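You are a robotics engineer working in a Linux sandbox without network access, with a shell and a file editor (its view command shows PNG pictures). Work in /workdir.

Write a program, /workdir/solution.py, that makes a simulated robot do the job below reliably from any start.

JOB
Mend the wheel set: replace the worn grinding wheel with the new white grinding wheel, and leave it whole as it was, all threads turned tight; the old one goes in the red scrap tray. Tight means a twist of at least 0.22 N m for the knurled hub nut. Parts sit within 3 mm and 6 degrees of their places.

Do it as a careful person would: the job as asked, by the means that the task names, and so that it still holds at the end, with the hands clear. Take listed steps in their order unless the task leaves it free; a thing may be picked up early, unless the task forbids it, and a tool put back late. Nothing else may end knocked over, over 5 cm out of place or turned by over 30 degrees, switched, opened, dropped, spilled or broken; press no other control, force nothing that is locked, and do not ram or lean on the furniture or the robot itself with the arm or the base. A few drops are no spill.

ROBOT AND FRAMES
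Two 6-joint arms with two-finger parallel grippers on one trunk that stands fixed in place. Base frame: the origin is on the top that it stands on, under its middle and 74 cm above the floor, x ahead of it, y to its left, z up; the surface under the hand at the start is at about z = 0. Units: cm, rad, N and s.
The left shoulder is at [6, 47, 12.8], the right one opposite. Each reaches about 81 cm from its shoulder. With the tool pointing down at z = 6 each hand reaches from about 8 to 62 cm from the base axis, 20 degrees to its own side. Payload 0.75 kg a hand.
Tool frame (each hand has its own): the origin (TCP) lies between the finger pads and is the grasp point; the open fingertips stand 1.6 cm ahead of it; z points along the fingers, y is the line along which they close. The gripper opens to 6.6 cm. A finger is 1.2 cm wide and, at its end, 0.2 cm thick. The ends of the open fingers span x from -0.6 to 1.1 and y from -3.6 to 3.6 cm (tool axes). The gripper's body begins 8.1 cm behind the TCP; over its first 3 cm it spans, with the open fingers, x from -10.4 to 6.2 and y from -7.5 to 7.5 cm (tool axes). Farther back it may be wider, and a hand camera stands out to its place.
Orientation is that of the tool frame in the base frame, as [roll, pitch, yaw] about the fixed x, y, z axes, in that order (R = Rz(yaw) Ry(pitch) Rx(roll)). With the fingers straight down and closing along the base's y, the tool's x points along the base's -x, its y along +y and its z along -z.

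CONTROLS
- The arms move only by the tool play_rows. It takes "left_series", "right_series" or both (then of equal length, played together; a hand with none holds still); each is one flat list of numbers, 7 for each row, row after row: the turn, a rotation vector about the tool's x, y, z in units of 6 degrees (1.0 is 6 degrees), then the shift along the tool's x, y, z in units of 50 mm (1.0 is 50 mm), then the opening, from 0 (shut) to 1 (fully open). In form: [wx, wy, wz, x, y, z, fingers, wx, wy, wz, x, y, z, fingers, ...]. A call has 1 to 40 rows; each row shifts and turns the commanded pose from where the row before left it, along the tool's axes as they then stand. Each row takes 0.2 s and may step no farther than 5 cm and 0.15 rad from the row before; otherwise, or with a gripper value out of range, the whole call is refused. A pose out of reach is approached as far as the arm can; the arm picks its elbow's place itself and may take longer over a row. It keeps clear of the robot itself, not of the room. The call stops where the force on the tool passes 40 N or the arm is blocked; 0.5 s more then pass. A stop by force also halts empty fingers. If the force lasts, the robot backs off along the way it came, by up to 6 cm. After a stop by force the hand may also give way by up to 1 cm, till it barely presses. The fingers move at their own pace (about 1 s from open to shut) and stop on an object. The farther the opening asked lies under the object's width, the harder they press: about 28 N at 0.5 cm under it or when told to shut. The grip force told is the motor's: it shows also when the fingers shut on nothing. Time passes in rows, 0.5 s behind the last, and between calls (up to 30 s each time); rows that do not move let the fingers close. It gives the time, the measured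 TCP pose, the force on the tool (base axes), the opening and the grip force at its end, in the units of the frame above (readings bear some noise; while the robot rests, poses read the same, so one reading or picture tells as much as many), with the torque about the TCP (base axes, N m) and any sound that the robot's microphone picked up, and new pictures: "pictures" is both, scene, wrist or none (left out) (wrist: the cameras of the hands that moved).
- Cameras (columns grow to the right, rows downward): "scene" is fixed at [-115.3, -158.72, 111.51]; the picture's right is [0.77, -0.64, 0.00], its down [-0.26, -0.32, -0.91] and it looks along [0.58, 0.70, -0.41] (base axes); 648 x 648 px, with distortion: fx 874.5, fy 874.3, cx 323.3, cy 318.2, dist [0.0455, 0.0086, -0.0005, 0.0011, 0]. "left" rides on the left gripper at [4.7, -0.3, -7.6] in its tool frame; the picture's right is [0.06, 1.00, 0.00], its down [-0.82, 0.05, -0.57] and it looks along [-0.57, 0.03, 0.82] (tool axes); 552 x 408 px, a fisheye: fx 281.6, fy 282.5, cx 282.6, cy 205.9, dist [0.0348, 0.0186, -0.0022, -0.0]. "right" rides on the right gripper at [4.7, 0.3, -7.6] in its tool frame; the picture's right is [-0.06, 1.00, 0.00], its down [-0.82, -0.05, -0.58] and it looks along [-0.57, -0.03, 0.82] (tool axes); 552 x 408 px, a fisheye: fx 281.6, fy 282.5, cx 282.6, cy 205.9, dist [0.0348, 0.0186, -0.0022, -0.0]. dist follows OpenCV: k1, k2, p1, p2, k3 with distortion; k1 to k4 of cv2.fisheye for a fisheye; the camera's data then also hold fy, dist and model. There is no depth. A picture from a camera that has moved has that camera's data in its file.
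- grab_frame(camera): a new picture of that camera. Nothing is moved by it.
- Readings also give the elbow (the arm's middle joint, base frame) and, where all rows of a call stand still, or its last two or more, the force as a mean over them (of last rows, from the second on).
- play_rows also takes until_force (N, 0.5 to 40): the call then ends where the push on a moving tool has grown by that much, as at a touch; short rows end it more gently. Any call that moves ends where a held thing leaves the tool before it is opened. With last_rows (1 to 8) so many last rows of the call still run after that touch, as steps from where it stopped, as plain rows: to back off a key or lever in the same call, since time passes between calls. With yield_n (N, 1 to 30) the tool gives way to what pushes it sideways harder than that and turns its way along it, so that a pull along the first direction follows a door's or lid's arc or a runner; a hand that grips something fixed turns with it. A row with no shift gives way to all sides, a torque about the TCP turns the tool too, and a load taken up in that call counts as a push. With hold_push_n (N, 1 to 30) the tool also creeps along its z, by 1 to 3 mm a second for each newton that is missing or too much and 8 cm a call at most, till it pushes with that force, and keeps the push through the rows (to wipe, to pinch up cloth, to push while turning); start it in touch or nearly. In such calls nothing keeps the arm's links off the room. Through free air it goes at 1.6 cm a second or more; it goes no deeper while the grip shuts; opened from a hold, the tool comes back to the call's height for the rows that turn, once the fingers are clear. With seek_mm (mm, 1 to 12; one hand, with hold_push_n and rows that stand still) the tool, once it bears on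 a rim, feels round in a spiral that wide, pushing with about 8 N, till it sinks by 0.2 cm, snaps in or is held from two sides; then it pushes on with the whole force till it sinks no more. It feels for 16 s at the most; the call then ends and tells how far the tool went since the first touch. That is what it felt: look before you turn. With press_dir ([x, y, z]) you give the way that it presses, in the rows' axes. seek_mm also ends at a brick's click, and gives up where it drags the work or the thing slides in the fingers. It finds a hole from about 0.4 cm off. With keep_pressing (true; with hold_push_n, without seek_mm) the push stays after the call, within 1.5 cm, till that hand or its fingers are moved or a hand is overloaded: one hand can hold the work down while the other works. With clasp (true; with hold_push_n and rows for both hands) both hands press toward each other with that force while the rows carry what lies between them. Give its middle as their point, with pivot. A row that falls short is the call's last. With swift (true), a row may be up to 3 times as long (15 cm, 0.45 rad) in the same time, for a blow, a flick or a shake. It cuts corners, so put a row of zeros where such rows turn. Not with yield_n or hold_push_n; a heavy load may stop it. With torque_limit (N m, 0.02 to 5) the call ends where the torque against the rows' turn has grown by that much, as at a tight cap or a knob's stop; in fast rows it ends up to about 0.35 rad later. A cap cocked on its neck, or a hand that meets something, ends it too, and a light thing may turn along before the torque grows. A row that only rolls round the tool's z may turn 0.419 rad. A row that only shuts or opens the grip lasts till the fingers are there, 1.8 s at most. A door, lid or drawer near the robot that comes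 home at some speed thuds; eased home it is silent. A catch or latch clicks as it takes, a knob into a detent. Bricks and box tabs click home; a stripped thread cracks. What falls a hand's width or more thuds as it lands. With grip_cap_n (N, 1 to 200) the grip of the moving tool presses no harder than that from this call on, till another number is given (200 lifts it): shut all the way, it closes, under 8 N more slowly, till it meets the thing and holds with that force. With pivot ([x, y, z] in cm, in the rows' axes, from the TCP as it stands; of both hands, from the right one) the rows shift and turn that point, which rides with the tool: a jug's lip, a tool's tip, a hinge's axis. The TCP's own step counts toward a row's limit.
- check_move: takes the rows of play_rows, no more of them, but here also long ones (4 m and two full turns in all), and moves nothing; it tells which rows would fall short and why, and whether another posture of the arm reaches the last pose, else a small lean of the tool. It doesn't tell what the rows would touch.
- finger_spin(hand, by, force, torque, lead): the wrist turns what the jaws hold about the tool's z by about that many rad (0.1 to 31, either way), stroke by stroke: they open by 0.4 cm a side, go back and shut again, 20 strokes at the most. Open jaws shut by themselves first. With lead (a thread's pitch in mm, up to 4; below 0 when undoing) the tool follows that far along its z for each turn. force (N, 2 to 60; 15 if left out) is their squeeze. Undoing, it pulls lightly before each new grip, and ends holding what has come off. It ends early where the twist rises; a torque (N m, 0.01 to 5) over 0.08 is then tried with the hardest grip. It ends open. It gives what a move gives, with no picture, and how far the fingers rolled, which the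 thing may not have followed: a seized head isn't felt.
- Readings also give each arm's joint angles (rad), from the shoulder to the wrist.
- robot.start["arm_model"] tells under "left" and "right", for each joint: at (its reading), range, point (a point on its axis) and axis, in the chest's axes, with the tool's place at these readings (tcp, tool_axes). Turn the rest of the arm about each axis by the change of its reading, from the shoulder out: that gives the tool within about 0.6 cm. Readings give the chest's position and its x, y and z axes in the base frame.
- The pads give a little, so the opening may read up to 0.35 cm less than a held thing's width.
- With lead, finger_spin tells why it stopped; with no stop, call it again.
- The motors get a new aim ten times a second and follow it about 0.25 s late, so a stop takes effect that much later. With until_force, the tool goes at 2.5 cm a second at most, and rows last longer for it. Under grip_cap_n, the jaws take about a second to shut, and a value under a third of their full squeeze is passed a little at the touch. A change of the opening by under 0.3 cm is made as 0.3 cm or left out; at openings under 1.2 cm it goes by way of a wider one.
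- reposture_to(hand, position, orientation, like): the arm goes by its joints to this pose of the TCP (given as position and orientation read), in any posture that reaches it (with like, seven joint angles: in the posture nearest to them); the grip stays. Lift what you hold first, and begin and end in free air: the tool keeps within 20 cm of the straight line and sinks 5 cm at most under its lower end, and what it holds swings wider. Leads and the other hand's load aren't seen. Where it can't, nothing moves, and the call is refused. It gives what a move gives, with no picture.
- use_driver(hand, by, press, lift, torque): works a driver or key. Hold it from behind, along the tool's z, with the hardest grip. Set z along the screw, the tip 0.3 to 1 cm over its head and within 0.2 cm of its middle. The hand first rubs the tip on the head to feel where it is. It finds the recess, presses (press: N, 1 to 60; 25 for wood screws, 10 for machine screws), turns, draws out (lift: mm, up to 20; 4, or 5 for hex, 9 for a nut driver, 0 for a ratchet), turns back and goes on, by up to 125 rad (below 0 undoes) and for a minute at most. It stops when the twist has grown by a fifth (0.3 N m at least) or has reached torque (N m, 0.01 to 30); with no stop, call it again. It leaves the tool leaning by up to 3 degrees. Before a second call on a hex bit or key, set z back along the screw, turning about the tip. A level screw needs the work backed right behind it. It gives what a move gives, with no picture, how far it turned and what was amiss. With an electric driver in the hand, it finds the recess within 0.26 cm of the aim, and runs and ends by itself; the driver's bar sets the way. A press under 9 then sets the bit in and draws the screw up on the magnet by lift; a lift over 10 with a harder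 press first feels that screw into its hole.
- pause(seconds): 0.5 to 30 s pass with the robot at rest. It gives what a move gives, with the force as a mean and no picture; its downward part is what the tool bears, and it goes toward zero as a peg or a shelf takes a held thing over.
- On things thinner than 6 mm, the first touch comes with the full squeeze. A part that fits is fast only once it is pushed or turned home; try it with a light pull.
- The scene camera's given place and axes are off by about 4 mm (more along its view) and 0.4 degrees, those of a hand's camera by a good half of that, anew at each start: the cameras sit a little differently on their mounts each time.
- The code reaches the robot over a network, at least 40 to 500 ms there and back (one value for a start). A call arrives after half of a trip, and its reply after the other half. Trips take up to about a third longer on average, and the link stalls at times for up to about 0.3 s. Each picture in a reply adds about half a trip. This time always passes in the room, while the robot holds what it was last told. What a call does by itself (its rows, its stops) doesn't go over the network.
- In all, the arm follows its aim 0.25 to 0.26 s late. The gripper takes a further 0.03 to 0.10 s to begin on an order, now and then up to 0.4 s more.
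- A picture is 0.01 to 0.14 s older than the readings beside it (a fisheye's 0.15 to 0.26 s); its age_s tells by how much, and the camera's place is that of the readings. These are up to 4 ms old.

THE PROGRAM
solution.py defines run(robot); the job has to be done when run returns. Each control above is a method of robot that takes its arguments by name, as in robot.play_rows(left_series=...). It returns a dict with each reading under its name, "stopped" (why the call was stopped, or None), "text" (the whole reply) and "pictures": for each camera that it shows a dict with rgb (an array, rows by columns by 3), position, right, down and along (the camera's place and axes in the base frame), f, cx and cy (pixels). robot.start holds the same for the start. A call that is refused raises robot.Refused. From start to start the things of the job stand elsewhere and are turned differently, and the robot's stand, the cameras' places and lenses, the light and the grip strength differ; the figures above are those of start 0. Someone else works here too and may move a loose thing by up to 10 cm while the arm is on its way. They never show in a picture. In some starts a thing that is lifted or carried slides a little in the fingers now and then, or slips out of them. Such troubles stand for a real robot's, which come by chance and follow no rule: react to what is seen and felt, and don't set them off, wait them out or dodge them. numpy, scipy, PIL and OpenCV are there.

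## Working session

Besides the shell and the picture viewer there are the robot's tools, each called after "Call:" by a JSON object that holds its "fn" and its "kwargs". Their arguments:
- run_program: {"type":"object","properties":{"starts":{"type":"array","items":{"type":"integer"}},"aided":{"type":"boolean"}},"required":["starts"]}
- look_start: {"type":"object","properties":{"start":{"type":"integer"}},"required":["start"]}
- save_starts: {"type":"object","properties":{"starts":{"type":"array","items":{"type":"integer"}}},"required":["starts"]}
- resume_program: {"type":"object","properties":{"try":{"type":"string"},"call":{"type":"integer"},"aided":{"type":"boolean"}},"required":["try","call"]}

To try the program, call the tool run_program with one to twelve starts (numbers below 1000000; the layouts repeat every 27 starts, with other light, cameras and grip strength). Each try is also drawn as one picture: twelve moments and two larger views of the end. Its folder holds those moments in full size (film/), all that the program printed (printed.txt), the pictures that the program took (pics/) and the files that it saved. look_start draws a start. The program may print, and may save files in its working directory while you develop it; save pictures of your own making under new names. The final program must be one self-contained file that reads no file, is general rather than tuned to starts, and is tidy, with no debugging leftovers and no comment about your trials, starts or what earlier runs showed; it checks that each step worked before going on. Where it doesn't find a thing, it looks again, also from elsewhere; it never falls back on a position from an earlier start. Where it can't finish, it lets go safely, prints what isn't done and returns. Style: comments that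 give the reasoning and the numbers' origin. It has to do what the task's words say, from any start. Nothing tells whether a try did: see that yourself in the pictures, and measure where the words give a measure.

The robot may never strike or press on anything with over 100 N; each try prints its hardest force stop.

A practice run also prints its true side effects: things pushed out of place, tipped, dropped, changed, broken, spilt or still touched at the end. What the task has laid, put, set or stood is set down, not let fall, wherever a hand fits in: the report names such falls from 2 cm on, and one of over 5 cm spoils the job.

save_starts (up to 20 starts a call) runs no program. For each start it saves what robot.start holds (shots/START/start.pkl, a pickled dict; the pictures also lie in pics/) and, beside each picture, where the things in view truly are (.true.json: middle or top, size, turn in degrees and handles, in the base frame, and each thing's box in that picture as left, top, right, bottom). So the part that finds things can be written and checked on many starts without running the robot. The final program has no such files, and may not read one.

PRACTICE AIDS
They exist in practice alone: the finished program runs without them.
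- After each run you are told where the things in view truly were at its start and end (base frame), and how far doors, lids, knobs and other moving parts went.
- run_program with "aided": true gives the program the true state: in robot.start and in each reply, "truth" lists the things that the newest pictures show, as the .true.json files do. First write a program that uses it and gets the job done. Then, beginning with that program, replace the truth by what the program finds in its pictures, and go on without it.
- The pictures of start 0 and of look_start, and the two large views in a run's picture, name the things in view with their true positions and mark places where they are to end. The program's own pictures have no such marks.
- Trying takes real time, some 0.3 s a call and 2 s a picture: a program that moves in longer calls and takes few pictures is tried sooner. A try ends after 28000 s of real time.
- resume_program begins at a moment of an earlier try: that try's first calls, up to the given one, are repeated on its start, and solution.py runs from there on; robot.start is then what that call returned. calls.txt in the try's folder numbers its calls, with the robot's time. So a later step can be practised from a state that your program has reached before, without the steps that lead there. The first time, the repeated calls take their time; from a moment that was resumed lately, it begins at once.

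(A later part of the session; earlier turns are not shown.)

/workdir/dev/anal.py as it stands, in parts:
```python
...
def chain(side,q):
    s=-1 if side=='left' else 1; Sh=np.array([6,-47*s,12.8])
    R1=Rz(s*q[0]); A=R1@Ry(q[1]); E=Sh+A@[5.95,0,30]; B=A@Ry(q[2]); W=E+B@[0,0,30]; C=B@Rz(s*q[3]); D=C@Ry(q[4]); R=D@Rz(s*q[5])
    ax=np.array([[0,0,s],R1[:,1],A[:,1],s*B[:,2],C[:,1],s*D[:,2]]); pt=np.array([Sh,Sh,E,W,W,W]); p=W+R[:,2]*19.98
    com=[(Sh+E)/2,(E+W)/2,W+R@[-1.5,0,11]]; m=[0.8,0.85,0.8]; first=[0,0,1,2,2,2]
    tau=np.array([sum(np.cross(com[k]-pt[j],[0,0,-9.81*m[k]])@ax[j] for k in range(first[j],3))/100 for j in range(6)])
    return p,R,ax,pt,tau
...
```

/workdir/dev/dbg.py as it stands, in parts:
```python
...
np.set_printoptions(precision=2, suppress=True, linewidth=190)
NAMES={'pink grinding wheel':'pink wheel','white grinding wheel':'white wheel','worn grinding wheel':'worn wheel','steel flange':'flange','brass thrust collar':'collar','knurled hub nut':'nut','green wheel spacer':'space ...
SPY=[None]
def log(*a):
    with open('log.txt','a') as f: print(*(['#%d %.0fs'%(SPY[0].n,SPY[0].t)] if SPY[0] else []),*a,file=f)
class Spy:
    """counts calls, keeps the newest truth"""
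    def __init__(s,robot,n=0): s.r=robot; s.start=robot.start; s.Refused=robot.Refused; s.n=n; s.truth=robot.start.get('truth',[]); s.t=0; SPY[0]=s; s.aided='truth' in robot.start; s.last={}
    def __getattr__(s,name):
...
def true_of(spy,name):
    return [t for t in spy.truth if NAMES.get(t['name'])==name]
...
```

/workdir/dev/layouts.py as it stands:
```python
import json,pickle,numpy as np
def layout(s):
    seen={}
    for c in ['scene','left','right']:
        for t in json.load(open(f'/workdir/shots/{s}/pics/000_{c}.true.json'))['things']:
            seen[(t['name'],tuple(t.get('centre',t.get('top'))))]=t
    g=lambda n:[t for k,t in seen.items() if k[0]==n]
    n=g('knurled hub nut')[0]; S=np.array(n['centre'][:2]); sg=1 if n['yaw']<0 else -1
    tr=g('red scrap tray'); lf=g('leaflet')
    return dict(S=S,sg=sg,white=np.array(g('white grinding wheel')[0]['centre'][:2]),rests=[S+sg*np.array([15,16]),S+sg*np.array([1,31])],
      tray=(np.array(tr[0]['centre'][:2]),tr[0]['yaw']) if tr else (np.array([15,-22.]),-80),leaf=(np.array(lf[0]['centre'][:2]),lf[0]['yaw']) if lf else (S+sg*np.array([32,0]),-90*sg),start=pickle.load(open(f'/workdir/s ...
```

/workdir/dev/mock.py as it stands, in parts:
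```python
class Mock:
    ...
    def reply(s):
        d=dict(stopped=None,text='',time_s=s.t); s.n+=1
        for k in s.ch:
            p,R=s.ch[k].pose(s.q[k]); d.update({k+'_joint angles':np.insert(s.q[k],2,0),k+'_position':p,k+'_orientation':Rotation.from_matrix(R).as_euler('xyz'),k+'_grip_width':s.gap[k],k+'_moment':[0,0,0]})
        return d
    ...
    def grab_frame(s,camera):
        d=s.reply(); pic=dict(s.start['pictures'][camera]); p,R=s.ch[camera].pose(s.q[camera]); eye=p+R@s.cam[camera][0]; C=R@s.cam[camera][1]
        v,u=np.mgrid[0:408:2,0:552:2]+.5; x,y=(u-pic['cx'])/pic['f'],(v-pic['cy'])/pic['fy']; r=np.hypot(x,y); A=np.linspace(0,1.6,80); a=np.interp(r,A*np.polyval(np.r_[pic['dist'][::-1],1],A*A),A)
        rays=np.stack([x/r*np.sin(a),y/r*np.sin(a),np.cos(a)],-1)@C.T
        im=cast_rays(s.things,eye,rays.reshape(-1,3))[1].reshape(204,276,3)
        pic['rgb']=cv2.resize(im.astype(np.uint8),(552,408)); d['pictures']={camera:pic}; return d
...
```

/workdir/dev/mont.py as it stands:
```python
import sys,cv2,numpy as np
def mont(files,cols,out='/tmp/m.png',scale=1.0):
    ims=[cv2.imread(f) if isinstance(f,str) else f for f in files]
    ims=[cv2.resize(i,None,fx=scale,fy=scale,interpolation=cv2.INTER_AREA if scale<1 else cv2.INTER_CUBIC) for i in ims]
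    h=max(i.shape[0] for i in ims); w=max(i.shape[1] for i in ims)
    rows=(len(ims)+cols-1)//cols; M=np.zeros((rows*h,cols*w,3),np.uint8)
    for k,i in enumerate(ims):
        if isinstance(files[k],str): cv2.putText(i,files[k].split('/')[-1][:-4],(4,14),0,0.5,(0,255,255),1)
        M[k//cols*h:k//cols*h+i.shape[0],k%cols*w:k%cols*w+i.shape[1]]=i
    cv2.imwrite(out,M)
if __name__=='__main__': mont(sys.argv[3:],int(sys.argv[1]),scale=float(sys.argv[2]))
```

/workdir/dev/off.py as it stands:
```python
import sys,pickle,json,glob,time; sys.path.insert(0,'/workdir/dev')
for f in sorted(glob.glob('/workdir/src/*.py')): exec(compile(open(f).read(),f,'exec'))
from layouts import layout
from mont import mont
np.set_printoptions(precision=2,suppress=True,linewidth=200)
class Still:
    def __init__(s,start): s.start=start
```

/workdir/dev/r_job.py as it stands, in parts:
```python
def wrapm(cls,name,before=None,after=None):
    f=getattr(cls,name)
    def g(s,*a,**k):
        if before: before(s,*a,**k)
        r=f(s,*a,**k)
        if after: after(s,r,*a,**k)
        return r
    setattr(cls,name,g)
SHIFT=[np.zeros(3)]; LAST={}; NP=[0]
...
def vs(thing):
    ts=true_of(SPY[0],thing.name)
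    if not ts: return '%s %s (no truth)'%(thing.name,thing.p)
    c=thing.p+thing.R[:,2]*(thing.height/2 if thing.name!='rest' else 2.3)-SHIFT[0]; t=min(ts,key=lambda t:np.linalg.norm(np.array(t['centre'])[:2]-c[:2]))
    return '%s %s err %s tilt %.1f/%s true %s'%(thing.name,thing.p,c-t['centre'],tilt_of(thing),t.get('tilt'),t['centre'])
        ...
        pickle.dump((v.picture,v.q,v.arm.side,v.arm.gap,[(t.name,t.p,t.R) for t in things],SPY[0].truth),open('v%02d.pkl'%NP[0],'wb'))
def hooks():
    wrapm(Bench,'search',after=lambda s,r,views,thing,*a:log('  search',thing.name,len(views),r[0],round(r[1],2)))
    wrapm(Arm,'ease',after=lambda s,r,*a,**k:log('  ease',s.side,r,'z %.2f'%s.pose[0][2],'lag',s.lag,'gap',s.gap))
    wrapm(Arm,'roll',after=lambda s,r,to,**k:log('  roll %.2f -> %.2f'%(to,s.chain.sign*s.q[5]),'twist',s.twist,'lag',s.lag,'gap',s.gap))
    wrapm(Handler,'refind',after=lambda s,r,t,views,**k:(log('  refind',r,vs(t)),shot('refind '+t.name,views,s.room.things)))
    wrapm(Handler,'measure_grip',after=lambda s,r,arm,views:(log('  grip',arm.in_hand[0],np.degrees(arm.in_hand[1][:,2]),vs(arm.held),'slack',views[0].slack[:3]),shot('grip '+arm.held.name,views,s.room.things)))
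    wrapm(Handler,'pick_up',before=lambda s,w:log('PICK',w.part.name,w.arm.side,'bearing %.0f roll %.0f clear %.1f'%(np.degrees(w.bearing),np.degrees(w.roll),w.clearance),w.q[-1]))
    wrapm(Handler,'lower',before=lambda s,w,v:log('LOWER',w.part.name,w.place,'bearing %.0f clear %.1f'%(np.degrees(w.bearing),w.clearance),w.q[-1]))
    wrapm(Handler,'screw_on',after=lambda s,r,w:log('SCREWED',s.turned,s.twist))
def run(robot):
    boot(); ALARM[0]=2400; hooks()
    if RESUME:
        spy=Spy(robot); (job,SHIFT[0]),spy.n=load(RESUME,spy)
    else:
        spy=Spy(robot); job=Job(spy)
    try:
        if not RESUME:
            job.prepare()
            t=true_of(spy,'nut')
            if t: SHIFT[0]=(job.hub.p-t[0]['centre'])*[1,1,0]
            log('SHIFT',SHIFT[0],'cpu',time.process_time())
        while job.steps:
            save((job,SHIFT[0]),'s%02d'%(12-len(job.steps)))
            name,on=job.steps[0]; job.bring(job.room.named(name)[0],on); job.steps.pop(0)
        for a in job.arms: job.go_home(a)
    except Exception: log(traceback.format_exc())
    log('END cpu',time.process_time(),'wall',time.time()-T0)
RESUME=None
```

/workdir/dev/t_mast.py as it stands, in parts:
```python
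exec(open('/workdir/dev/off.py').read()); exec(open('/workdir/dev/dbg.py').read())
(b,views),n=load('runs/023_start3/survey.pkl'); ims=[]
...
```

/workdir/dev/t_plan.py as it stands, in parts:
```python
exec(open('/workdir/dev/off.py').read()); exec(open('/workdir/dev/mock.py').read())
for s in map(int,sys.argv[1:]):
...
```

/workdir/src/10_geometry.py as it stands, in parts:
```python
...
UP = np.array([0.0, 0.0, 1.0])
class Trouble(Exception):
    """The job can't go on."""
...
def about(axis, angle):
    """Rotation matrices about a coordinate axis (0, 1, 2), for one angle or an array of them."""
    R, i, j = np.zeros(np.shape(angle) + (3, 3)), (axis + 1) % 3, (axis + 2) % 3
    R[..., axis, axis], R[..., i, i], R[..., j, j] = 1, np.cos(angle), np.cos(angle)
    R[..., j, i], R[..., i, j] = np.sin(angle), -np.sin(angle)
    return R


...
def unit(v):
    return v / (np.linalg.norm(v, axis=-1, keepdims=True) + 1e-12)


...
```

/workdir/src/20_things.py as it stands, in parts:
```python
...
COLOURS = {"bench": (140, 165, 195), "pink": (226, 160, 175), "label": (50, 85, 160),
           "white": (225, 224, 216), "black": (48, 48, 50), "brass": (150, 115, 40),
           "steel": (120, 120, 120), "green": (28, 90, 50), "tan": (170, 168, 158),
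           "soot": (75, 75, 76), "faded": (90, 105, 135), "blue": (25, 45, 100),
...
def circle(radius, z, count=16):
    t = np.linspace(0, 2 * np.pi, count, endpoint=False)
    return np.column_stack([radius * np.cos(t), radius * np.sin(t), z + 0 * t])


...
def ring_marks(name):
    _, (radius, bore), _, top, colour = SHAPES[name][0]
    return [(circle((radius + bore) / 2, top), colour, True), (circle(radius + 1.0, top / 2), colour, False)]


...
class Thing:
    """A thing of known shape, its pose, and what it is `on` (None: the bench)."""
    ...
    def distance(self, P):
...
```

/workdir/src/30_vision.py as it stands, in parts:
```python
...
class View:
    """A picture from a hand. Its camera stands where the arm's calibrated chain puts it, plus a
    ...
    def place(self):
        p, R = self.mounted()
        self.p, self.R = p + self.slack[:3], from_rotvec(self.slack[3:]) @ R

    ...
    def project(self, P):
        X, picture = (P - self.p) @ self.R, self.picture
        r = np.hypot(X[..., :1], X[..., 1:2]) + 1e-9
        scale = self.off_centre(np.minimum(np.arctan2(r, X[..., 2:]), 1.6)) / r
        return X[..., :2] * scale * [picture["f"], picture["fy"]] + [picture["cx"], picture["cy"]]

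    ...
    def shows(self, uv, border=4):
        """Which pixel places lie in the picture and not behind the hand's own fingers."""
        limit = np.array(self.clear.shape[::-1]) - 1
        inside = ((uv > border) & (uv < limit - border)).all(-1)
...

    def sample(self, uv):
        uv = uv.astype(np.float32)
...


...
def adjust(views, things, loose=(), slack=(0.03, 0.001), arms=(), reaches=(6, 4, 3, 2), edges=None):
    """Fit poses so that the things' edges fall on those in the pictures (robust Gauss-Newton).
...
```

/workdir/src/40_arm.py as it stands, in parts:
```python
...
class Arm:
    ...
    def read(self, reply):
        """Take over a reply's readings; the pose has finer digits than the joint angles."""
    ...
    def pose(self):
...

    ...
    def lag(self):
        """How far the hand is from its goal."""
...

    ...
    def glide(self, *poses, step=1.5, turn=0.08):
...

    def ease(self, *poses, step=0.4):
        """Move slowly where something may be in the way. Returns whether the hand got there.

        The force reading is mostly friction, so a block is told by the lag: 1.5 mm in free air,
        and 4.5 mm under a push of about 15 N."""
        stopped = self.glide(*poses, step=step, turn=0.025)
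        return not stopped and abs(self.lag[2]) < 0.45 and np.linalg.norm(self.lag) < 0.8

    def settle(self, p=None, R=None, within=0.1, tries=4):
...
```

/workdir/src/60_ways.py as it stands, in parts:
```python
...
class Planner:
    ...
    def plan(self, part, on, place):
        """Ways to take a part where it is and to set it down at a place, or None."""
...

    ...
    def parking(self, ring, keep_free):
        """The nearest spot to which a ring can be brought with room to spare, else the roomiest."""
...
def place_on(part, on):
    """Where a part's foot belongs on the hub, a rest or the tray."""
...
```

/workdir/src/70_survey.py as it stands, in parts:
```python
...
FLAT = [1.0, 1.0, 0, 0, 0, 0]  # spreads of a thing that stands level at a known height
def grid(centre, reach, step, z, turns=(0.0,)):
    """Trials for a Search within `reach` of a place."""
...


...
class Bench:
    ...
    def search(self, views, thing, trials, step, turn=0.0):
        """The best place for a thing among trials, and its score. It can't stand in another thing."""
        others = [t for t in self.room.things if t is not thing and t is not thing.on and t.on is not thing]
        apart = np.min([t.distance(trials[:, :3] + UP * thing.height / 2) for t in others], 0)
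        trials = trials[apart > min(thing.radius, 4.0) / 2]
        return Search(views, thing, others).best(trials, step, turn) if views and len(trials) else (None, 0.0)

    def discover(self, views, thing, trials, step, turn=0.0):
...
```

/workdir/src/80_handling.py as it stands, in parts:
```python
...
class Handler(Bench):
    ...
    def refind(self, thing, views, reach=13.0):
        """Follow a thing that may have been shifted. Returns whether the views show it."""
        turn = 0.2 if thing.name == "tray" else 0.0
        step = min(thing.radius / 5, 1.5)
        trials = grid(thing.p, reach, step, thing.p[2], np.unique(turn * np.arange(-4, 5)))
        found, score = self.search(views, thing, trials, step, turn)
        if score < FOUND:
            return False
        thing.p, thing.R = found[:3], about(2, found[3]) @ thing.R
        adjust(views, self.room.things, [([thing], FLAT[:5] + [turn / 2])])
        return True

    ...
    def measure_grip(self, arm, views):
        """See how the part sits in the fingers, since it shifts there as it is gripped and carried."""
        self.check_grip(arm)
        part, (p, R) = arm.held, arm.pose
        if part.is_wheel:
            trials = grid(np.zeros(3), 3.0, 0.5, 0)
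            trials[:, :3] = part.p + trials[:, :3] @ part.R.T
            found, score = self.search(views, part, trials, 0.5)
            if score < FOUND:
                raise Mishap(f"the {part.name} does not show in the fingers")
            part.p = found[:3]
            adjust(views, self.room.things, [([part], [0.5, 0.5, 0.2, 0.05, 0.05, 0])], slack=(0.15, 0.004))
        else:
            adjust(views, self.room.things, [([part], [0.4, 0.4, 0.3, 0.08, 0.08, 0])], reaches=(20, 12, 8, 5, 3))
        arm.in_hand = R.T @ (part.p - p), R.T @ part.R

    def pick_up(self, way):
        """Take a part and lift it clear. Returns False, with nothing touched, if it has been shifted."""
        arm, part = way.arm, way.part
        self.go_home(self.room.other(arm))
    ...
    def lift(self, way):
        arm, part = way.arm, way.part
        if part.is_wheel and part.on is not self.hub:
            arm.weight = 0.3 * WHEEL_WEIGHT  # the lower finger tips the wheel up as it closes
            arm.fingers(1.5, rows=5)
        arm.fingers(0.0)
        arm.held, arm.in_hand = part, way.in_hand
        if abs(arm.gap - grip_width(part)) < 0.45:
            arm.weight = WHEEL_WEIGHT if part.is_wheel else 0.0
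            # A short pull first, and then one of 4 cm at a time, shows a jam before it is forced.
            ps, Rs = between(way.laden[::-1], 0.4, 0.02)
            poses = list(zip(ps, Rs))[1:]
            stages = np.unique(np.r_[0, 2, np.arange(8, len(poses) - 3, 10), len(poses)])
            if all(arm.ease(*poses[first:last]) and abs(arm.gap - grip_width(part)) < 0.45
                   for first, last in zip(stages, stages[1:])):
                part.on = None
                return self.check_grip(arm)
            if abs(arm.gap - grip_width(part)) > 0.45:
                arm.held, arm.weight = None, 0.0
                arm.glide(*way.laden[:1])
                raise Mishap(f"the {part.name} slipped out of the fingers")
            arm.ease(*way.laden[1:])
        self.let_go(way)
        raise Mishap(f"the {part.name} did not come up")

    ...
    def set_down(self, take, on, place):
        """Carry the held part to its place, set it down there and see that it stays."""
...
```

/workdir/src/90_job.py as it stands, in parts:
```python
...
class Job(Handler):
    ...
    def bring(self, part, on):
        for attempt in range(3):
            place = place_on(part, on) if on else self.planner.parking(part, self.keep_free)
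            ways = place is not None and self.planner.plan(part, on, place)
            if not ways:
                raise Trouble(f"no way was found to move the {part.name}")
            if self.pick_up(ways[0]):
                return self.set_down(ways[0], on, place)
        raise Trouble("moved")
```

View /tmp/m.png

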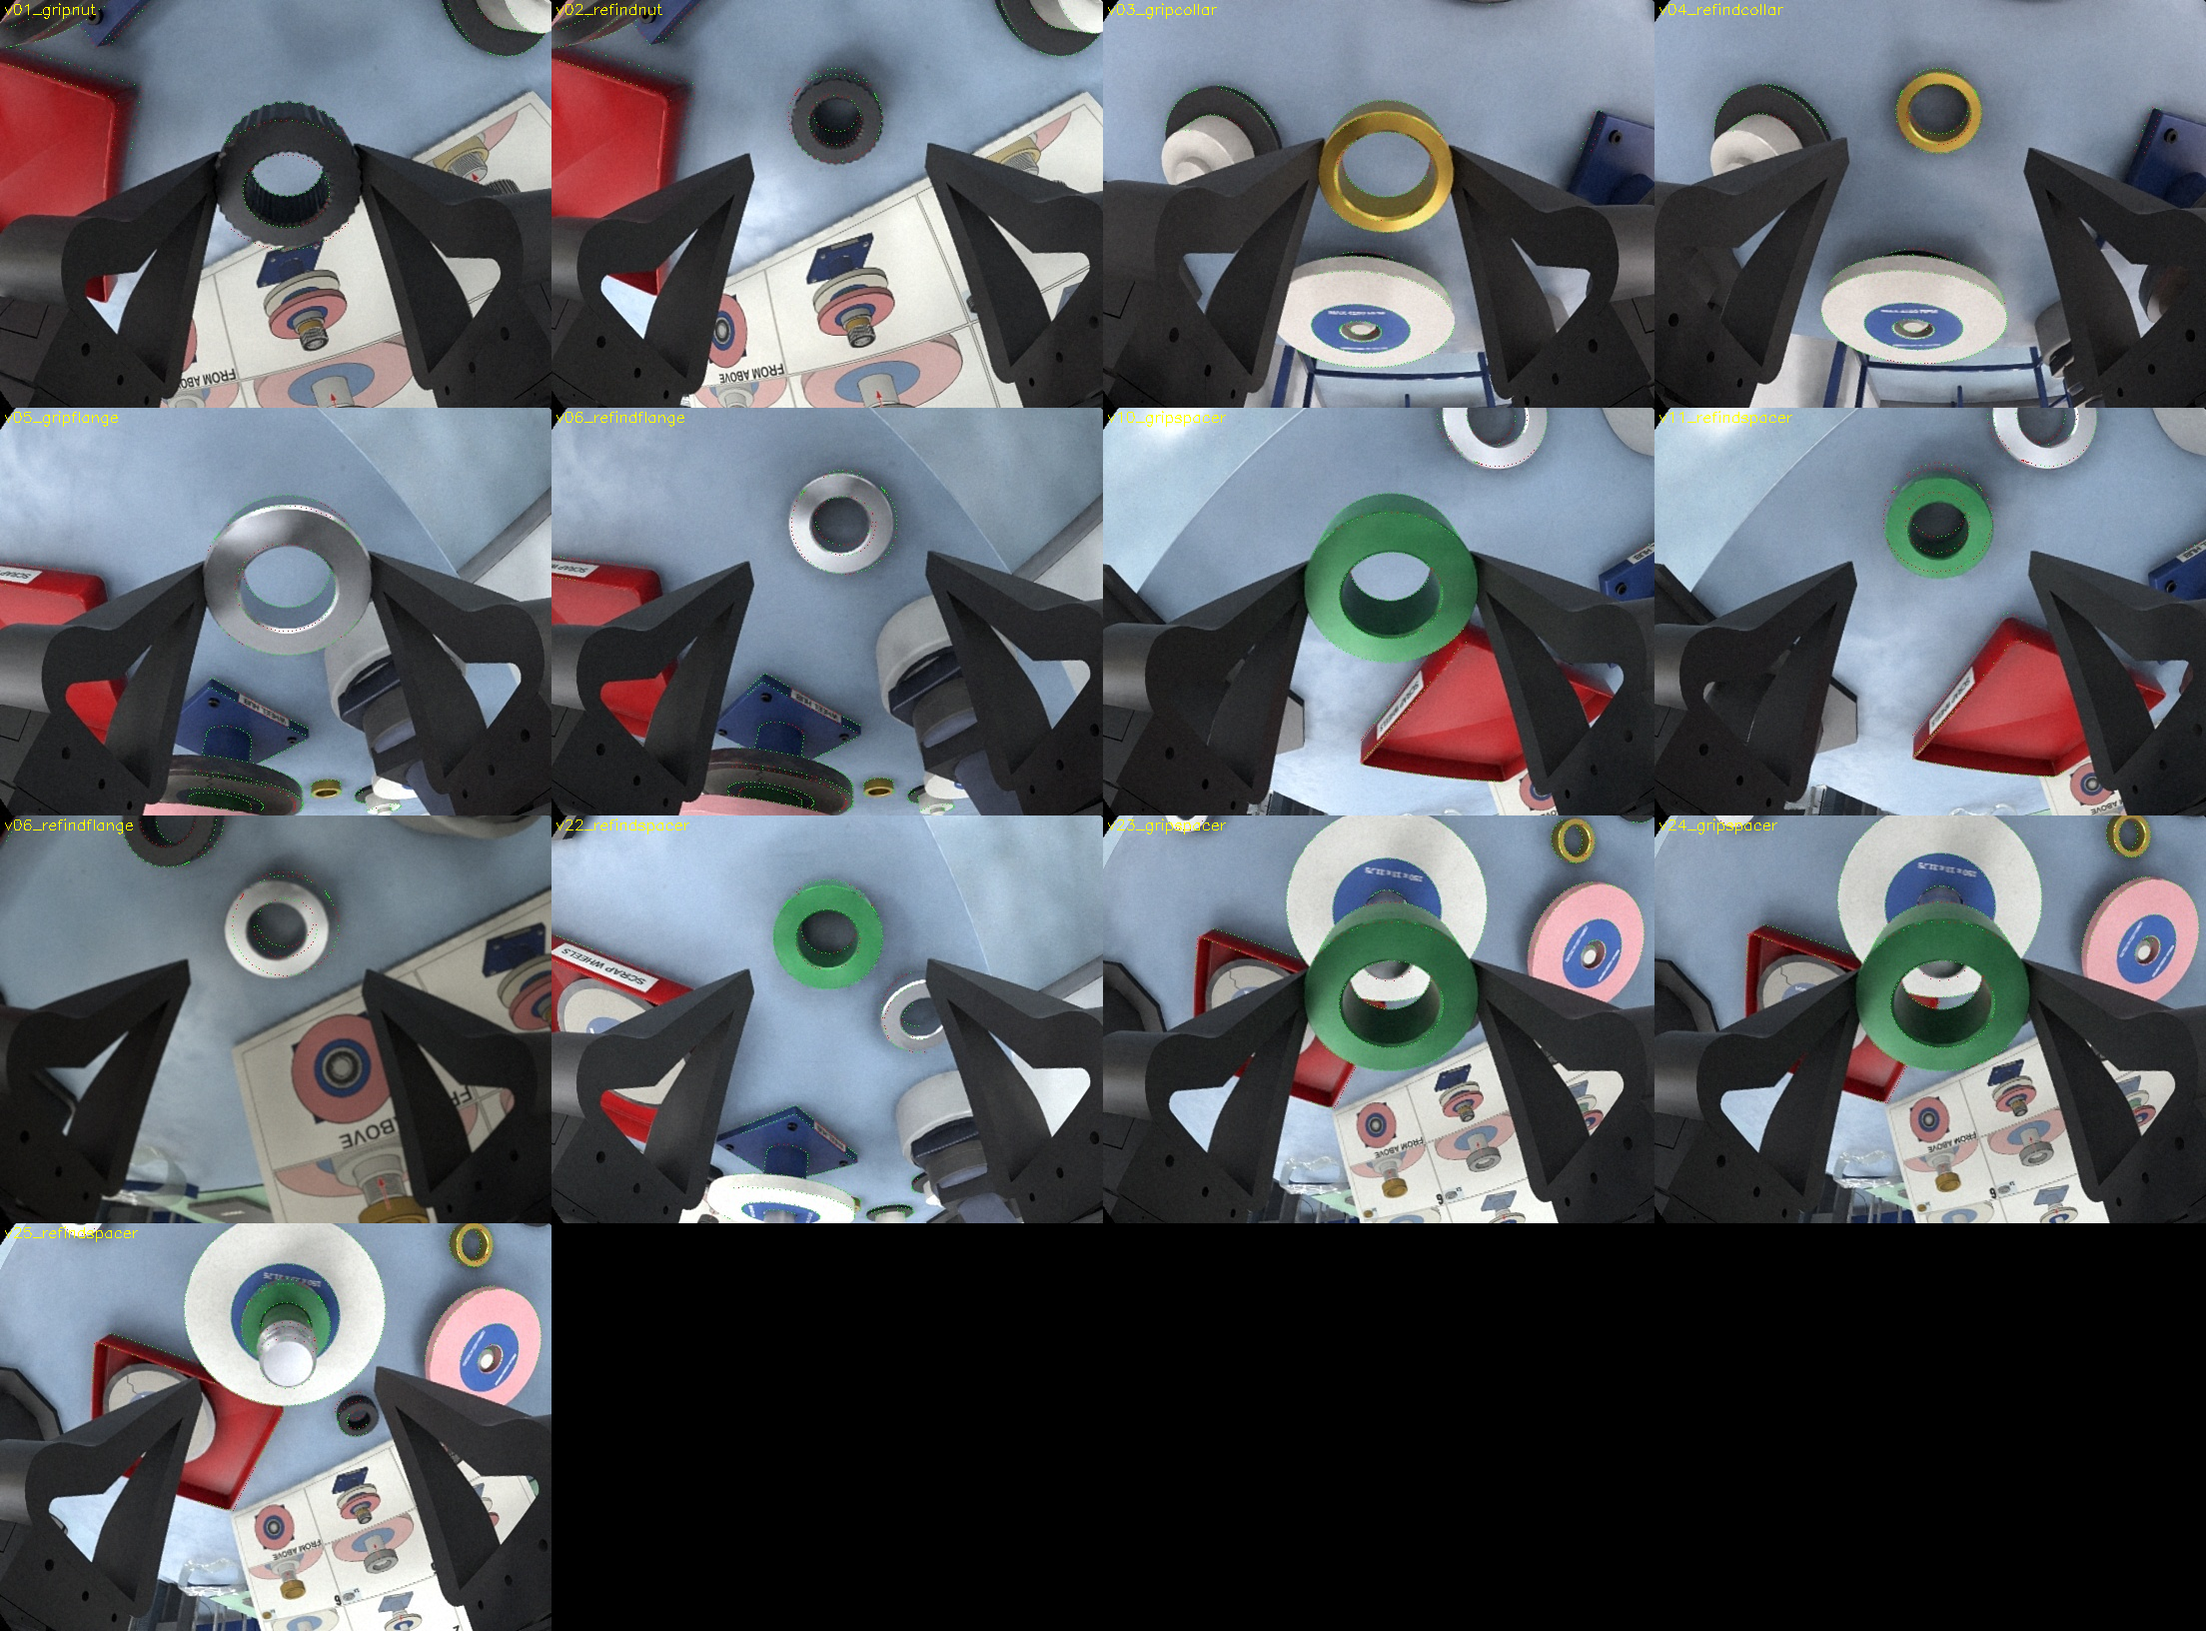

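```bash
cd /workdir; cat > dev/views.py <<'E'
exec(open('/workdir/dev/off.py').read())
import os,types,traceback
NAMES={'pink grinding wheel':'pink wheel','white grinding wheel':'white wheel','worn grinding wheel':'worn wheel','steel flange':'flange','brass thrust collar':'collar','knurled hub nut':'nut','green wheel spacer':'spacer','wheel rest':'rest','red scrap tray':'tray','leaflet':'leaflet'}
def load(path,robot=None):
    class U(pickle.Unpickler):
        def find_class(s,m,n): return globals()[n] if n in globals() and isinstance(globals()[n],type) and not m.startswith(('numpy','scipy')) else super().find_class(m,n)
        def persistent_load(s,i): return robot
    return U(open(path,'rb')).load()
def views(run,kind=''):
    (job,shift),_=load(run+'/s00.pkl') if os.path.exists(run+'/s00.pkl') else load(sorted(glob.glob(run+'/s??.pkl'))[0])
    for f in sorted(glob.glob(run+'/v*_%s*.jpg'%kind)):
        pic,q,side,gap,things,truth=pickle.load(open(f.split('_'+f.split('_')[-1])[0]+'.pkl','rb'))
        arm=[a for a in job.arms if a.side==side][0]; arm.q=q; arm.gap=gap
        T=[Thing(n,p,R) for n,p,R in things]; tag=f.split('_')[-1][:-4]
        th=[t for t in T if tag.endswith(t.name.replace(' ',''))][0]; job.room.things=T; job.hub=[t for t in T if t.name=='hub'][0]
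        for t in T:
            if t is not job.hub and np.linalg.norm((t.p-job.hub.p)[:2])<0.6 and t.p[2]<16: t.on=job.hub
            for r in T:
                if t.is_wheel and r.name=='rest' and np.linalg.norm((t.p-r.p)[:2])<1.5 and t.p[2]<4: t.on=r
        ts=[t for t in truth if NAMES.get(t['name'])==th.name]
        true=min([np.array(t['centre'])+shift for t in ts],key=lambda c:np.linalg.norm(c-th.p))-th.R[:,2]*(th.height/2 if th.name!='rest' else 2.3) if ts else None
        yield f,job,View(pic,arm),th,true
E
cat > dev/t_ring.py <<'E'
exec(open('/workdir/dev/views.py').read())
for run in sys.argv[1:]:
  for f,job,v,th,true in views(run):
    if th.name in('nut','collar','flange','spacer'):
        P=true+circle((th.radius+th.pieces[0][1][1])/2,th.height,32); uv=v.project(P); c=v.sample(uv[None])[0][v.shows(uv)]
        print(f[-32:],np.percentile(c,[10,50,90],axis=0).round().tolist())
E
export OMP_NUM_THREADS=1 OPENBLAS_NUM_THREADS=1; python3 dev/t_ring.py runs/024_start0 runs/024_start3; cat dev/servo2.py | head -60
```

```text
runs/024_start0/v01_gripnut.jpg [[51.0, 53.0, 57.0], [67.0, 70.0, 74.0], [100.0, 101.0, 111.0]]
uns/024_start0/v02_refindnut.jpg [[69.0, 73.0, 81.0], [81.0, 85.0, 92.0], [87.0, 93.0, 100.0]]
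ns/024_start0/v03_gripcollar.jpg [[110.0, 92.0, 42.0], [162.0, 137.0, 63.0], [244.0, 235.0, 139.0]]
/024_start0/v04_refindcollar.jpg [[154.0, 131.0, 60.0], [195.0, 170.0, 79.0], [213.0, 186.0, 87.0]]
ns/024_start0/v05_gripflange.jpg [[94.0, 99.0, 106.0], [153.0, 161.0, 175.0], [182.0, 192.0, 209.0]]
/024_start0/v06_refindflange.jpg [[129.0, 139.0, 152.0], [181.0, 192.0, 207.0], [265.0, 277.0, 292.0]]
ns/024_start0/v10_gripspacer.jpg [[53.0, 113.0, 79.0], [71.0, 136.0, 96.0], [125.0, 199.0, 158.0]]
/024_start0/v11_refindspacer.jpg [[59.0, 139.0, 92.0], [78.0, 159.0, 114.0], [88.0, 171.0, 124.0]]
/024_start0/v22_refindspacer.jpg [[61.0, 141.0, 92.0], [70.0, 151.0, 102.0], [84.0, 172.0, 122.0]]
ns/024_start0/v23_gripspacer.jpg [[48.0, 102.0, 71.0], [62.0, 119.0, 83.0], [109.0, 181.0, 141.0]]
ns/024_start0/v24_gripspacer.jpg [[47.0, 107.0, 70.0], [61.0, 125.0, 88.0], [108.0, 179.0, 138.0]]
/024_start0/v25_refindspacer.jpg [[50.0, 108.0, 73.0], [74.0, 135.0, 101.0], [221.0, 232.0, 251.0]]
runs/024_start3/v01_gripnut.jpg [[25.0, 27.0, 28.0], [49.0, 51.0, 54.0], [71.0, 74.0, 78.0]]
uns/024_start3/v02_refindnut.jpg [[61.0, 64.0, 66.0], [68.0, 72.0, 76.0], [78.0, 84.0, 89.0]]
ns/024_start3/v03_gripcollar.jpg [[124.0, 99.0, 38.0], [196.0, 160.0, 74.0], [311.0, 262.0, 123.0]]
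/024_start3/v04_refindcollar.jpg [[189.0, 154.0, 64.0], [206.0, 172.0, 72.0], [233.0, 196.0, 86.0]]
ns/024_start3/v05_gripflange.jpg [[130.0, 138.0, 148.0], [162.0, 170.0, 180.0], [300.0, 315.0, 351.0]]
/024_start3/v06_refindflange.jpg [[152.0, 159.0, 168.0], [242.0, 254.0, 270.0], [278.0, 290.0, 308.0]]
ns/024_start3/v10_gripspacer.jpg [[29.0, 84.0, 50.0], [48.0, 122.0, 75.0], [61.0, 135.0, 87.0]]
/024_start3/v11_refindspacer.jpg [[50.0, 118.0, 74.0], [66.0, 141.0, 93.0], [80.0, 159.0, 109.0]]
import sys,pickle,glob; sys.path.insert(0,'dev'); exec(open('src/10_geometry.py').read()); from layouts import layout
np.set_printoptions(precision=2,suppress=True,linewidth=160)
st=layout(2)['start']
exec(open('dev/servo.py').read().split("for f in")[0].split('\n',3)[3])
for f in sorted(glob.glob('runs/014*/servo.pkl')):
  D=pickle.load(open(f,'rb'))
  for side in('left','right'):
    ch=Chain(side,st); d=[x for x in D if x['side']==side and np.abs(x['qc']-x['q']).max()<0.09]
    E=np.array([x['qc']-x['q'] for x in d]); G=np.array([feats(ch,x['q']) for x in d]); dr=np.array([x['d'] for x in d])
    J=np.array([np.hstack(ch.jacobian(x['q'])).T for x in d])
    W=np.array([1,1,1,30,30,30.])[None,:]
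    tau=G@np.array([.3+.45,.06+.09,.45,.08,0])
    T=np.array([ch.jacobian(x['q'])[0]@x['F']/100+ch.jacobian(x['q'])[1]@x['M'] for x in d])
    X=np.einsum('nij,nj->ni',J,E)*W
    cols=[J[:,:,j]*dr[:,j,None]*W for j in range(6)]+[J[:,:,j]*tau[:,j,None]*W for j in range(1,5)]+[J[:,:,j]*(np.abs(tau[:,j])*dr[:,j])[:,None]*W for j in(1,2)]+[J[:,:,1]*W]
    A=np.stack(cols,-1).reshape(-1,len(cols)); c=np.linalg.lstsq(A,X.ravel(),rcond=None)[0]; r=(X.ravel()-A@c).reshape(-1,6)
    print(side,'fric',c[:6]*1000,'sag',c[6:10]*1000,'f1',c[10:]*1000,'res cm',r[:,:3].std(0),'deg',np.degrees(r[:,3:].std(0)/30))
    step=np.einsum('nij,nj->ni',J,dr*np.array([.04,.07,.05,.06,.06,.06]))
    print('  corr step',[round(np.corrcoef(r[:,i],step[:,i])[0,1],2) for i in range(6)],'autocorr',[round(np.corrcoef(r[1:,i],r[:-1,i])[0,1],2) for i in range(6)])
    for j in range(6):
        B=np.column_stack([dr[:,j],dr[:,j]*np.abs(tau[:,j]),tau[:,j]]); c=np.linalg.lstsq(B,T[:,j],rcond=None)[0]; print('   T',j,c,np.std(B@c-T[:,j]).round(2),end='')
    print()
print(r[:25])
```

```bash
cd /workdir; cat > dev/sub.py <<'E'
def sub(f,a,b,n=1):
    f='/workdir/'+f; s=open(f).read(); assert s.count(a)>=1,(f,a); open(f,'w').write(s.replace(a,b) if n==0 else s.replace(a,b,n))
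E
python3 - <<'E'
exec(open('/workdir/dev/sub.py').read())
sub('src/20_things.py','''"black": (48, 48, 50), "brass": (150, 115, 40),
           "steel": (120, 120, 120), "green": (28, 90, 50),''','''"black": (56, 57, 60), "brass": (190, 158, 70),
           "steel": (178, 180, 184), "green": (64, 138, 94),''')
sub('src/70_survey.py','''        apart = np.min([t.distance(trials[:, :3] + UP * thing.height / 2) for t in others], 0)
        trials = trials[apart > min(thing.radius, 4.0) / 2]
''','''        apart = np.min([t.distance(trials[:, :3] + UP * thing.height / 2)
                        for t in others if t.on is None or t.on is not thing.on], 0)
        trials = trials[apart > min(thing.radius, 4.0) / 2]
''')
E
cat > dev/t_ring.py <<'E'
exec(open('/workdir/dev/views.py').read())
for run in sys.argv[1:]:
  for f,job,v,th,true in views(run,'refind'):
    if true is None: continue
    p0=th.p.copy(); out=''; R0=th.R.copy()
    for k in range(3):
        th.p=p0+np.r_[np.random.randn(2)*2,0]; th.R=R0; t=time.time()
        turn=0.2*(th.name=='tray'); step=min(th.radius/5,1.5); trials=grid(th.p,13,step,th.p[2],np.unique(turn*np.arange(-4,5)))
        found,score=job.search([v],th,trials,step,turn); th.p,th.R=found[:3],about(2,found[3])@th.R; e0=(th.p-true)[:2]; v.slack[:]=0; v.place()
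        adjust([v],job.room.things,[([th],FLAT[:5]+[turn/2])],reaches=(12,8,5,3,2))
        out+=' | %.2f %s %s'%(score,e0,(th.p-true)[:2])
    far=trials[np.hypot(*(trials[:,:2]-true[:2]).T)>th.radius]
    print(f[-24:],out,'alike %.2f'%job.search([v],th,far,0.01)[1],'%.1fs'%(time.time()-t))
E
export OMP_NUM_THREADS=1 OPENBLAS_NUM_THREADS=1; python3 dev/t_ring.py runs/024_start0 runs/024_start3
```

```text
start0/v02_refindnut.jpg  | 0.92 [-0.4   0.07] [-0.02 -0.15] | 0.92 [-0.22  0.2 ] [-0.02 -0.15] | 0.92 [-0.29  0.16] [-0.02 -0.15] alike 0.55 0.3s
rt0/v04_refindcollar.jpg  | 0.99 [ 0.14 -0.04] [ 0.11 -0.01] | 0.99 [ 0.12 -0.02] [ 0.11 -0.01] | 0.99 [0.14 0.01] [ 0.11 -0.01] alike 0.48 0.3s
rt0/v06_refindflange.jpg  | 0.90 [-0.48 -0.19] [-0.14  0.  ] | 0.90 [-0.53 -0.23] [-0.14  0.  ] | 0.90 [0.03 0.19] [-0.14  0.  ] alike 0.57 0.3s
tart0/v08_refindrest.jpg  | 0.41 [4.57 1.48] [3.25 1.44] | 0.44 [4.26 3.37] [4.26 3.37] | 0.44 [4.25 3.39] [4.25 3.39] alike 0.42 0.4s
/v09_refindpinkwheel.jpg  | 0.86 [-0.02 -0.26] [ 0.05 -0.15] | 0.85 [ 0.05 -0.23] [ 0.05 -0.15] | 0.86 [ 0.09 -0.11] [ 0.05 -0.15] alike 0.34 0.4s
rt0/v11_refindspacer.jpg  | 0.95 [-0.05  0.24] [-0.12  0.1 ] | 0.94 [-0.13  0.22] [-0.12  0.1 ] | 0.95 [-0.12  0.27] [-0.12  0.1 ] alike 0.57 0.3s
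tart0/v13_refindtray.jpg  | 0.97 [-0.31 -1.03] [-0.03 -0.11] | 0.98 [-0.35 -1.21] [-0.03 -0.11] | 0.97 [-0.5  -1.24] [-0.02 -0.11] alike 0.64 0.4s
/v14_refindwornwheel.jpg  | 0.17 [-8.05 10.1 ] [-7.89 10.45] | 0.28 [ -7.28 -11.38] [ -7.68 -11.82] | 0.20 [-5.34  9.08] [-5.16  9.11] alike 0.17 0.4s
v15_refindwhitewheel.jpg  | 0.66 [ 0.16 -0.18] [0.13 0.1 ] | 0.66 [ 0.02 -0.09] [0.13 0.1 ] | 0.66 [ 0.   -0.11] [0.13 0.1 ] alike 0.26 0.4s
v21_refindwhitewheel.jpg  | 0.85 [ 0.04 -0.01] [0.02 0.03] | 0.84 [0.06 0.12] [0.02 0.03] | 0.85 [0.12 0.07] [0.02 0.03] alike 0.40 0.4s
rt0/v22_refindspacer.jpg  | 0.95 [-0.01  0.21] [-0.17  0.04] | 0.95 [-0.01  0.14] [-0.17  0.03] | 0.95 [0.   0.19] [-0.17  0.04] alike 0.56 0.4s
rt0/v25_refindspacer.jpg  | 0.81 [-0.23 -0.12] [-0.01  0.  ] | 0.81 [-0.27 -0.14] [-0.01  0.  ] | 0.81 [-0.22 -0.17] [-0.01  0.  ] alike 0.54 0.4s
start3/v02_refindnut.jpg  | 0.94 [ 0.   -0.11] [0.03 0.08] | 0.95 [-0.01 -0.11] [0.03 0.08] | 0.95 [-0.06 -0.08] [0.03 0.08] alike 0.55 0.3s
rt3/v04_refindcollar.jpg  | 0.99 [0.05 0.1 ] [0.07 0.02] | 0.99 [0.07 0.08] [0.07 0.02] | 0.99 [0.07 0.09] [0.07 0.03] alike 0.49 0.3s
rt3/v06_refindflange.jpg  | 0.88 [-0.37 -0.31] [-0.02  0.03] | 0.87 [-0.1  -0.41] [-0.02  0.03] | 0.87 [-0.05 -0.47] [-0.02  0.03] alike 0.59 0.3s
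tart3/v08_refindrest.jpg  | 0.40 [ 1.3  -6.03] [ 1.17 -5.3 ] | 0.39 [ 1.35 -6.11] [ 1.18 -5.3 ] | 0.39 [ 1.25 -6.11] [ 1.16 -5.3 ] alike 0.37 0.4s
/v09_refindpinkwheel.jpg  | 0.88 [0.18 0.01] [0.07 0.  ] | 0.88 [ 0.04 -0.11] [0.07 0.  ] | 0.88 [ 0.02 -0.  ] [0.07 0.  ] alike 0.33 0.4s
rt3/v11_refindspacer.jpg  | 0.95 [-0.47 -0.08] [0.02 0.13] | 0.95 [-0.41  0.01] [0.02 0.13] | 0.95 [-0.4  -0.04] [0.02 0.13] alike 0.57 0.3s
tart3/v13_refindtray.jpg  | 0.97 [-0.51 -0.28] [0.11 0.06] | 0.96 [-0.11 -0.21] [0.11 0.06] | 0.97 [-0.51 -0.14] [0.11 0.06] alike 0.67 0.4s
/v14_refindwornwheel.jpg  | 0.24 [9.57 1.35] [8.38 1.6 ] | 0.26 [ 9.84 -0.29] [ 8.99 -0.09] | 0.25 [-10.13  13.03] [-9.63 13.26] alike 0.21 0.4s
v15_refindwhitewheel.jpg  | 0.89 [-0.06  0.13] [0.09 0.13] | 0.88 [-0.03 -0.02] [0.09 0.13] | 0.87 [ 0.06 -0.05] [0.09 0.13] alike 0.35 0.4s
```

```bash
cd /workdir; python3 - <<'E'
exec(open('/workdir/dev/sub.py').read())
sub('src/20_things.py','''    return [(circle((radius + bore) / 2, top), colour, True), (circle(radius + 1.0, top / 2), colour, False)]''',
'''    return [(circle(0.7 * radius + 0.3 * bore, top), colour, True), (circle(0.3 * radius + 0.7 * bore, top), colour, True),
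            (circle(radius + 1.0, top / 2), colour, False)]''')
f='src/80_handling.py'
sub(f,'''        adjust(views, self.room.things, [([thing], FLAT[:5] + [turn / 2])])''','''        adjust(views, self.room.things, [([thing], FLAT[:5] + [turn / 2])], reaches=(12, 8, 5, 3, 2))''')
sub(f,'''            adjust(views, self.room.things, [([part], [0.4, 0.4, 0.3, 0.08, 0.08, 0])], reaches=(20, 12, 8, 5, 3))
''','''            adjust(views, self.room.things, [([part], [0.4, 0.4, 0.3, 0.08, 0.08, 0])], reaches=(20, 12, 8, 5, 3))
            # Shading on a ring's walls feigns a tilt of 2 degrees, so only a larger one is believed.
            if np.dot(part.R[:, 2], R @ arm.in_hand[1][:, 2]) > np.cos(np.radians(4)):
                part.R = R @ arm.in_hand[1]
                adjust(views, self.room.things, [([part], [0.4, 0.4, 0.3, 0, 0, 0])], reaches=(5, 3))
''')
sub('src/40_arm.py','''        stopped = self.glide(*poses, step=step, turn=0.025)
        return not stopped and abs(self.lag[2]) < 0.45 and np.linalg.norm(self.lag) < 0.8
''','''        start = self.chain.pose(self.goal)[0]
        stopped = self.glide(*poses, step=step, turn=0.025)
        return not stopped and self.lag @ unit(start - poses[-1][0]) < give and np.linalg.norm(self.lag) < 1.0
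''')
sub('src/40_arm.py','def ease(self, *poses, step=0.4):','def ease(self, *poses, step=0.4, give=0.45):')
sub(f,'''arm.ease(*poses[first:last]) and''','''arm.ease(*poses[first:last], give=0.65) and''')
sub(f,'''np.r_[0, 2, np.arange(8,''','''np.r_[0, 3, np.arange(9,''')
sub('src/90_job.py','''        for attempt in range(3):
            place = place_on(part, on) if on else self.planner.parking(part, self.keep_free)
            ways = place is not None and self.planner.plan(part, on, place)
            if not ways:
                raise Trouble(f"no way was found to move the {part.name}")
            if self.pick_up(ways[0]):
                return self.set_down(ways[0], on, place)
        raise Trouble("moved")
''','''        for attempt in range(5):
            try:
                if not any(arm.held for arm in self.arms):
                    place = place_on(part, on) if on else self.planner.parking(part, self.keep_free)
                    ways = place is not None and self.planner.plan(part, on, place)
                    if not ways:
                        raise Trouble(f"no way was found to move the {part.name}")
                    if not self.pick_up(ways[0]):
                        continue
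                return self.set_down(ways[0], on, place)
            except Mishap as mishap:
                log("MISHAP", mishap)
                if "did not come up" not in str(mishap) and "seat" not in str(mishap):
                    self.robot.grab_frame(camera="scene")
                    log([vs(t) for t in self.room.things[3:]])
                    raise
        raise Trouble("moved")
''')
f='dev/r_job.py'
sub(f,"""'lag',s.lag,'gap',s.gap))
    wrapm(Arm,'roll'""","""'lag',s.lag,'gap',s.gap,held(s)))
    wrapm(Arm,'read',after=lambda s,r,reply:REC.append(dict(side=s.side,n=SPY[0].n,t=SPY[0].t,q=s.q.copy(),goal=getattr(s,'goal',s.q).copy(),rub=getattr(s,'rubbing',np.zeros(6)).copy(),weight=getattr(s,'weight',0),aim=getattr(s,'aim',None),call=SPY[0].call,stopped=reply.get('stopped'),held=getattr(getattr(s,'held',None),'name',None),F=reply[s.side+'_wrist_force'],M=reply[s.side+'_moment'],stack=[f.name for f in traceback.extract_stack()[-9:-2] if f.name!='g'])))
    wrapm(Arm,'roll'""")
sub(f,"def hooks():","""REC=[]
def held(arm):
    ts=true_of(SPY[0],arm.held.name) if arm.held else []
    return 'true %s tilt %s'%(ts[0]['centre']-(JOB[0].hub.p-SHIFT[0]),ts[0]['tilt']) if ts else ''
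JOB=[None]
def hooks():""")
sub(f,"    try:\n        if not RESUME:","    JOB[0]=job\n    try:\n        if not RESUME:")
sub(f,"    log('END cpu'","    pickle.dump(REC,open('rec.pkl','wb'))\n    log('END cpu'")
sub('dev/dbg.py',"s.last={}","s.last={}; s.call=None")
sub('dev/dbg.py',"            s.n+=1\n","            s.n+=1; s.call=(name,kw)\n")
E
export OMP_NUM_THREADS=1 OPENBLAS_NUM_THREADS=1; python3 dev/t_ring.py runs/024_start0 runs/024_start3 | grep -v "wheel\|rest\|tray" | cut -c1-62,128-; sh dev/build.sh dev/dbg.py dev/r_job.py
```

```text
start0/v02_refindnut.jpg  | 0.90 [-0.12  0.01] [-0.02 -0.15] |15] alike 0.47 0.4s
rt0/v04_refindcollar.jpg  | 0.99 [ 0.1  -0.04] [ 0.11 -0.01] |01] alike 0.38 0.5s
rt0/v06_refindflange.jpg  | 0.90 [-0.25 -0.07] [-0.14  0.  ] |  ] alike 0.48 0.5s
rt0/v11_refindspacer.jpg  | 0.96 [-0.04  0.21] [-0.12  0.1 ] |1 ] alike 0.49 0.4s
rt0/v22_refindspacer.jpg  | 0.96 [-0.06  0.14] [-0.17  0.03] |03] alike 0.51 0.5s
rt0/v25_refindspacer.jpg  | 0.76 [-0.16  0.19] [-0.02  0.01] |] alike 0.47 0.5s
start3/v02_refindnut.jpg  | 0.96 [0.2 0. ] [0.03 0.08] | 0.96  0.4s
rt3/v04_refindcollar.jpg  | 0.99 [0.   0.05] [0.07 0.02] | 0.9e 0.39 0.5s
rt3/v06_refindflange.jpg  | 0.89 [ 0.   -0.26] [-0.02  0.03] |03] alike 0.53 0.4s
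rt3/v11_refindspacer.jpg  | 0.96 [-0.23 -0.02] [0.02 0.13] | 0ike 0.51 0.4s
```

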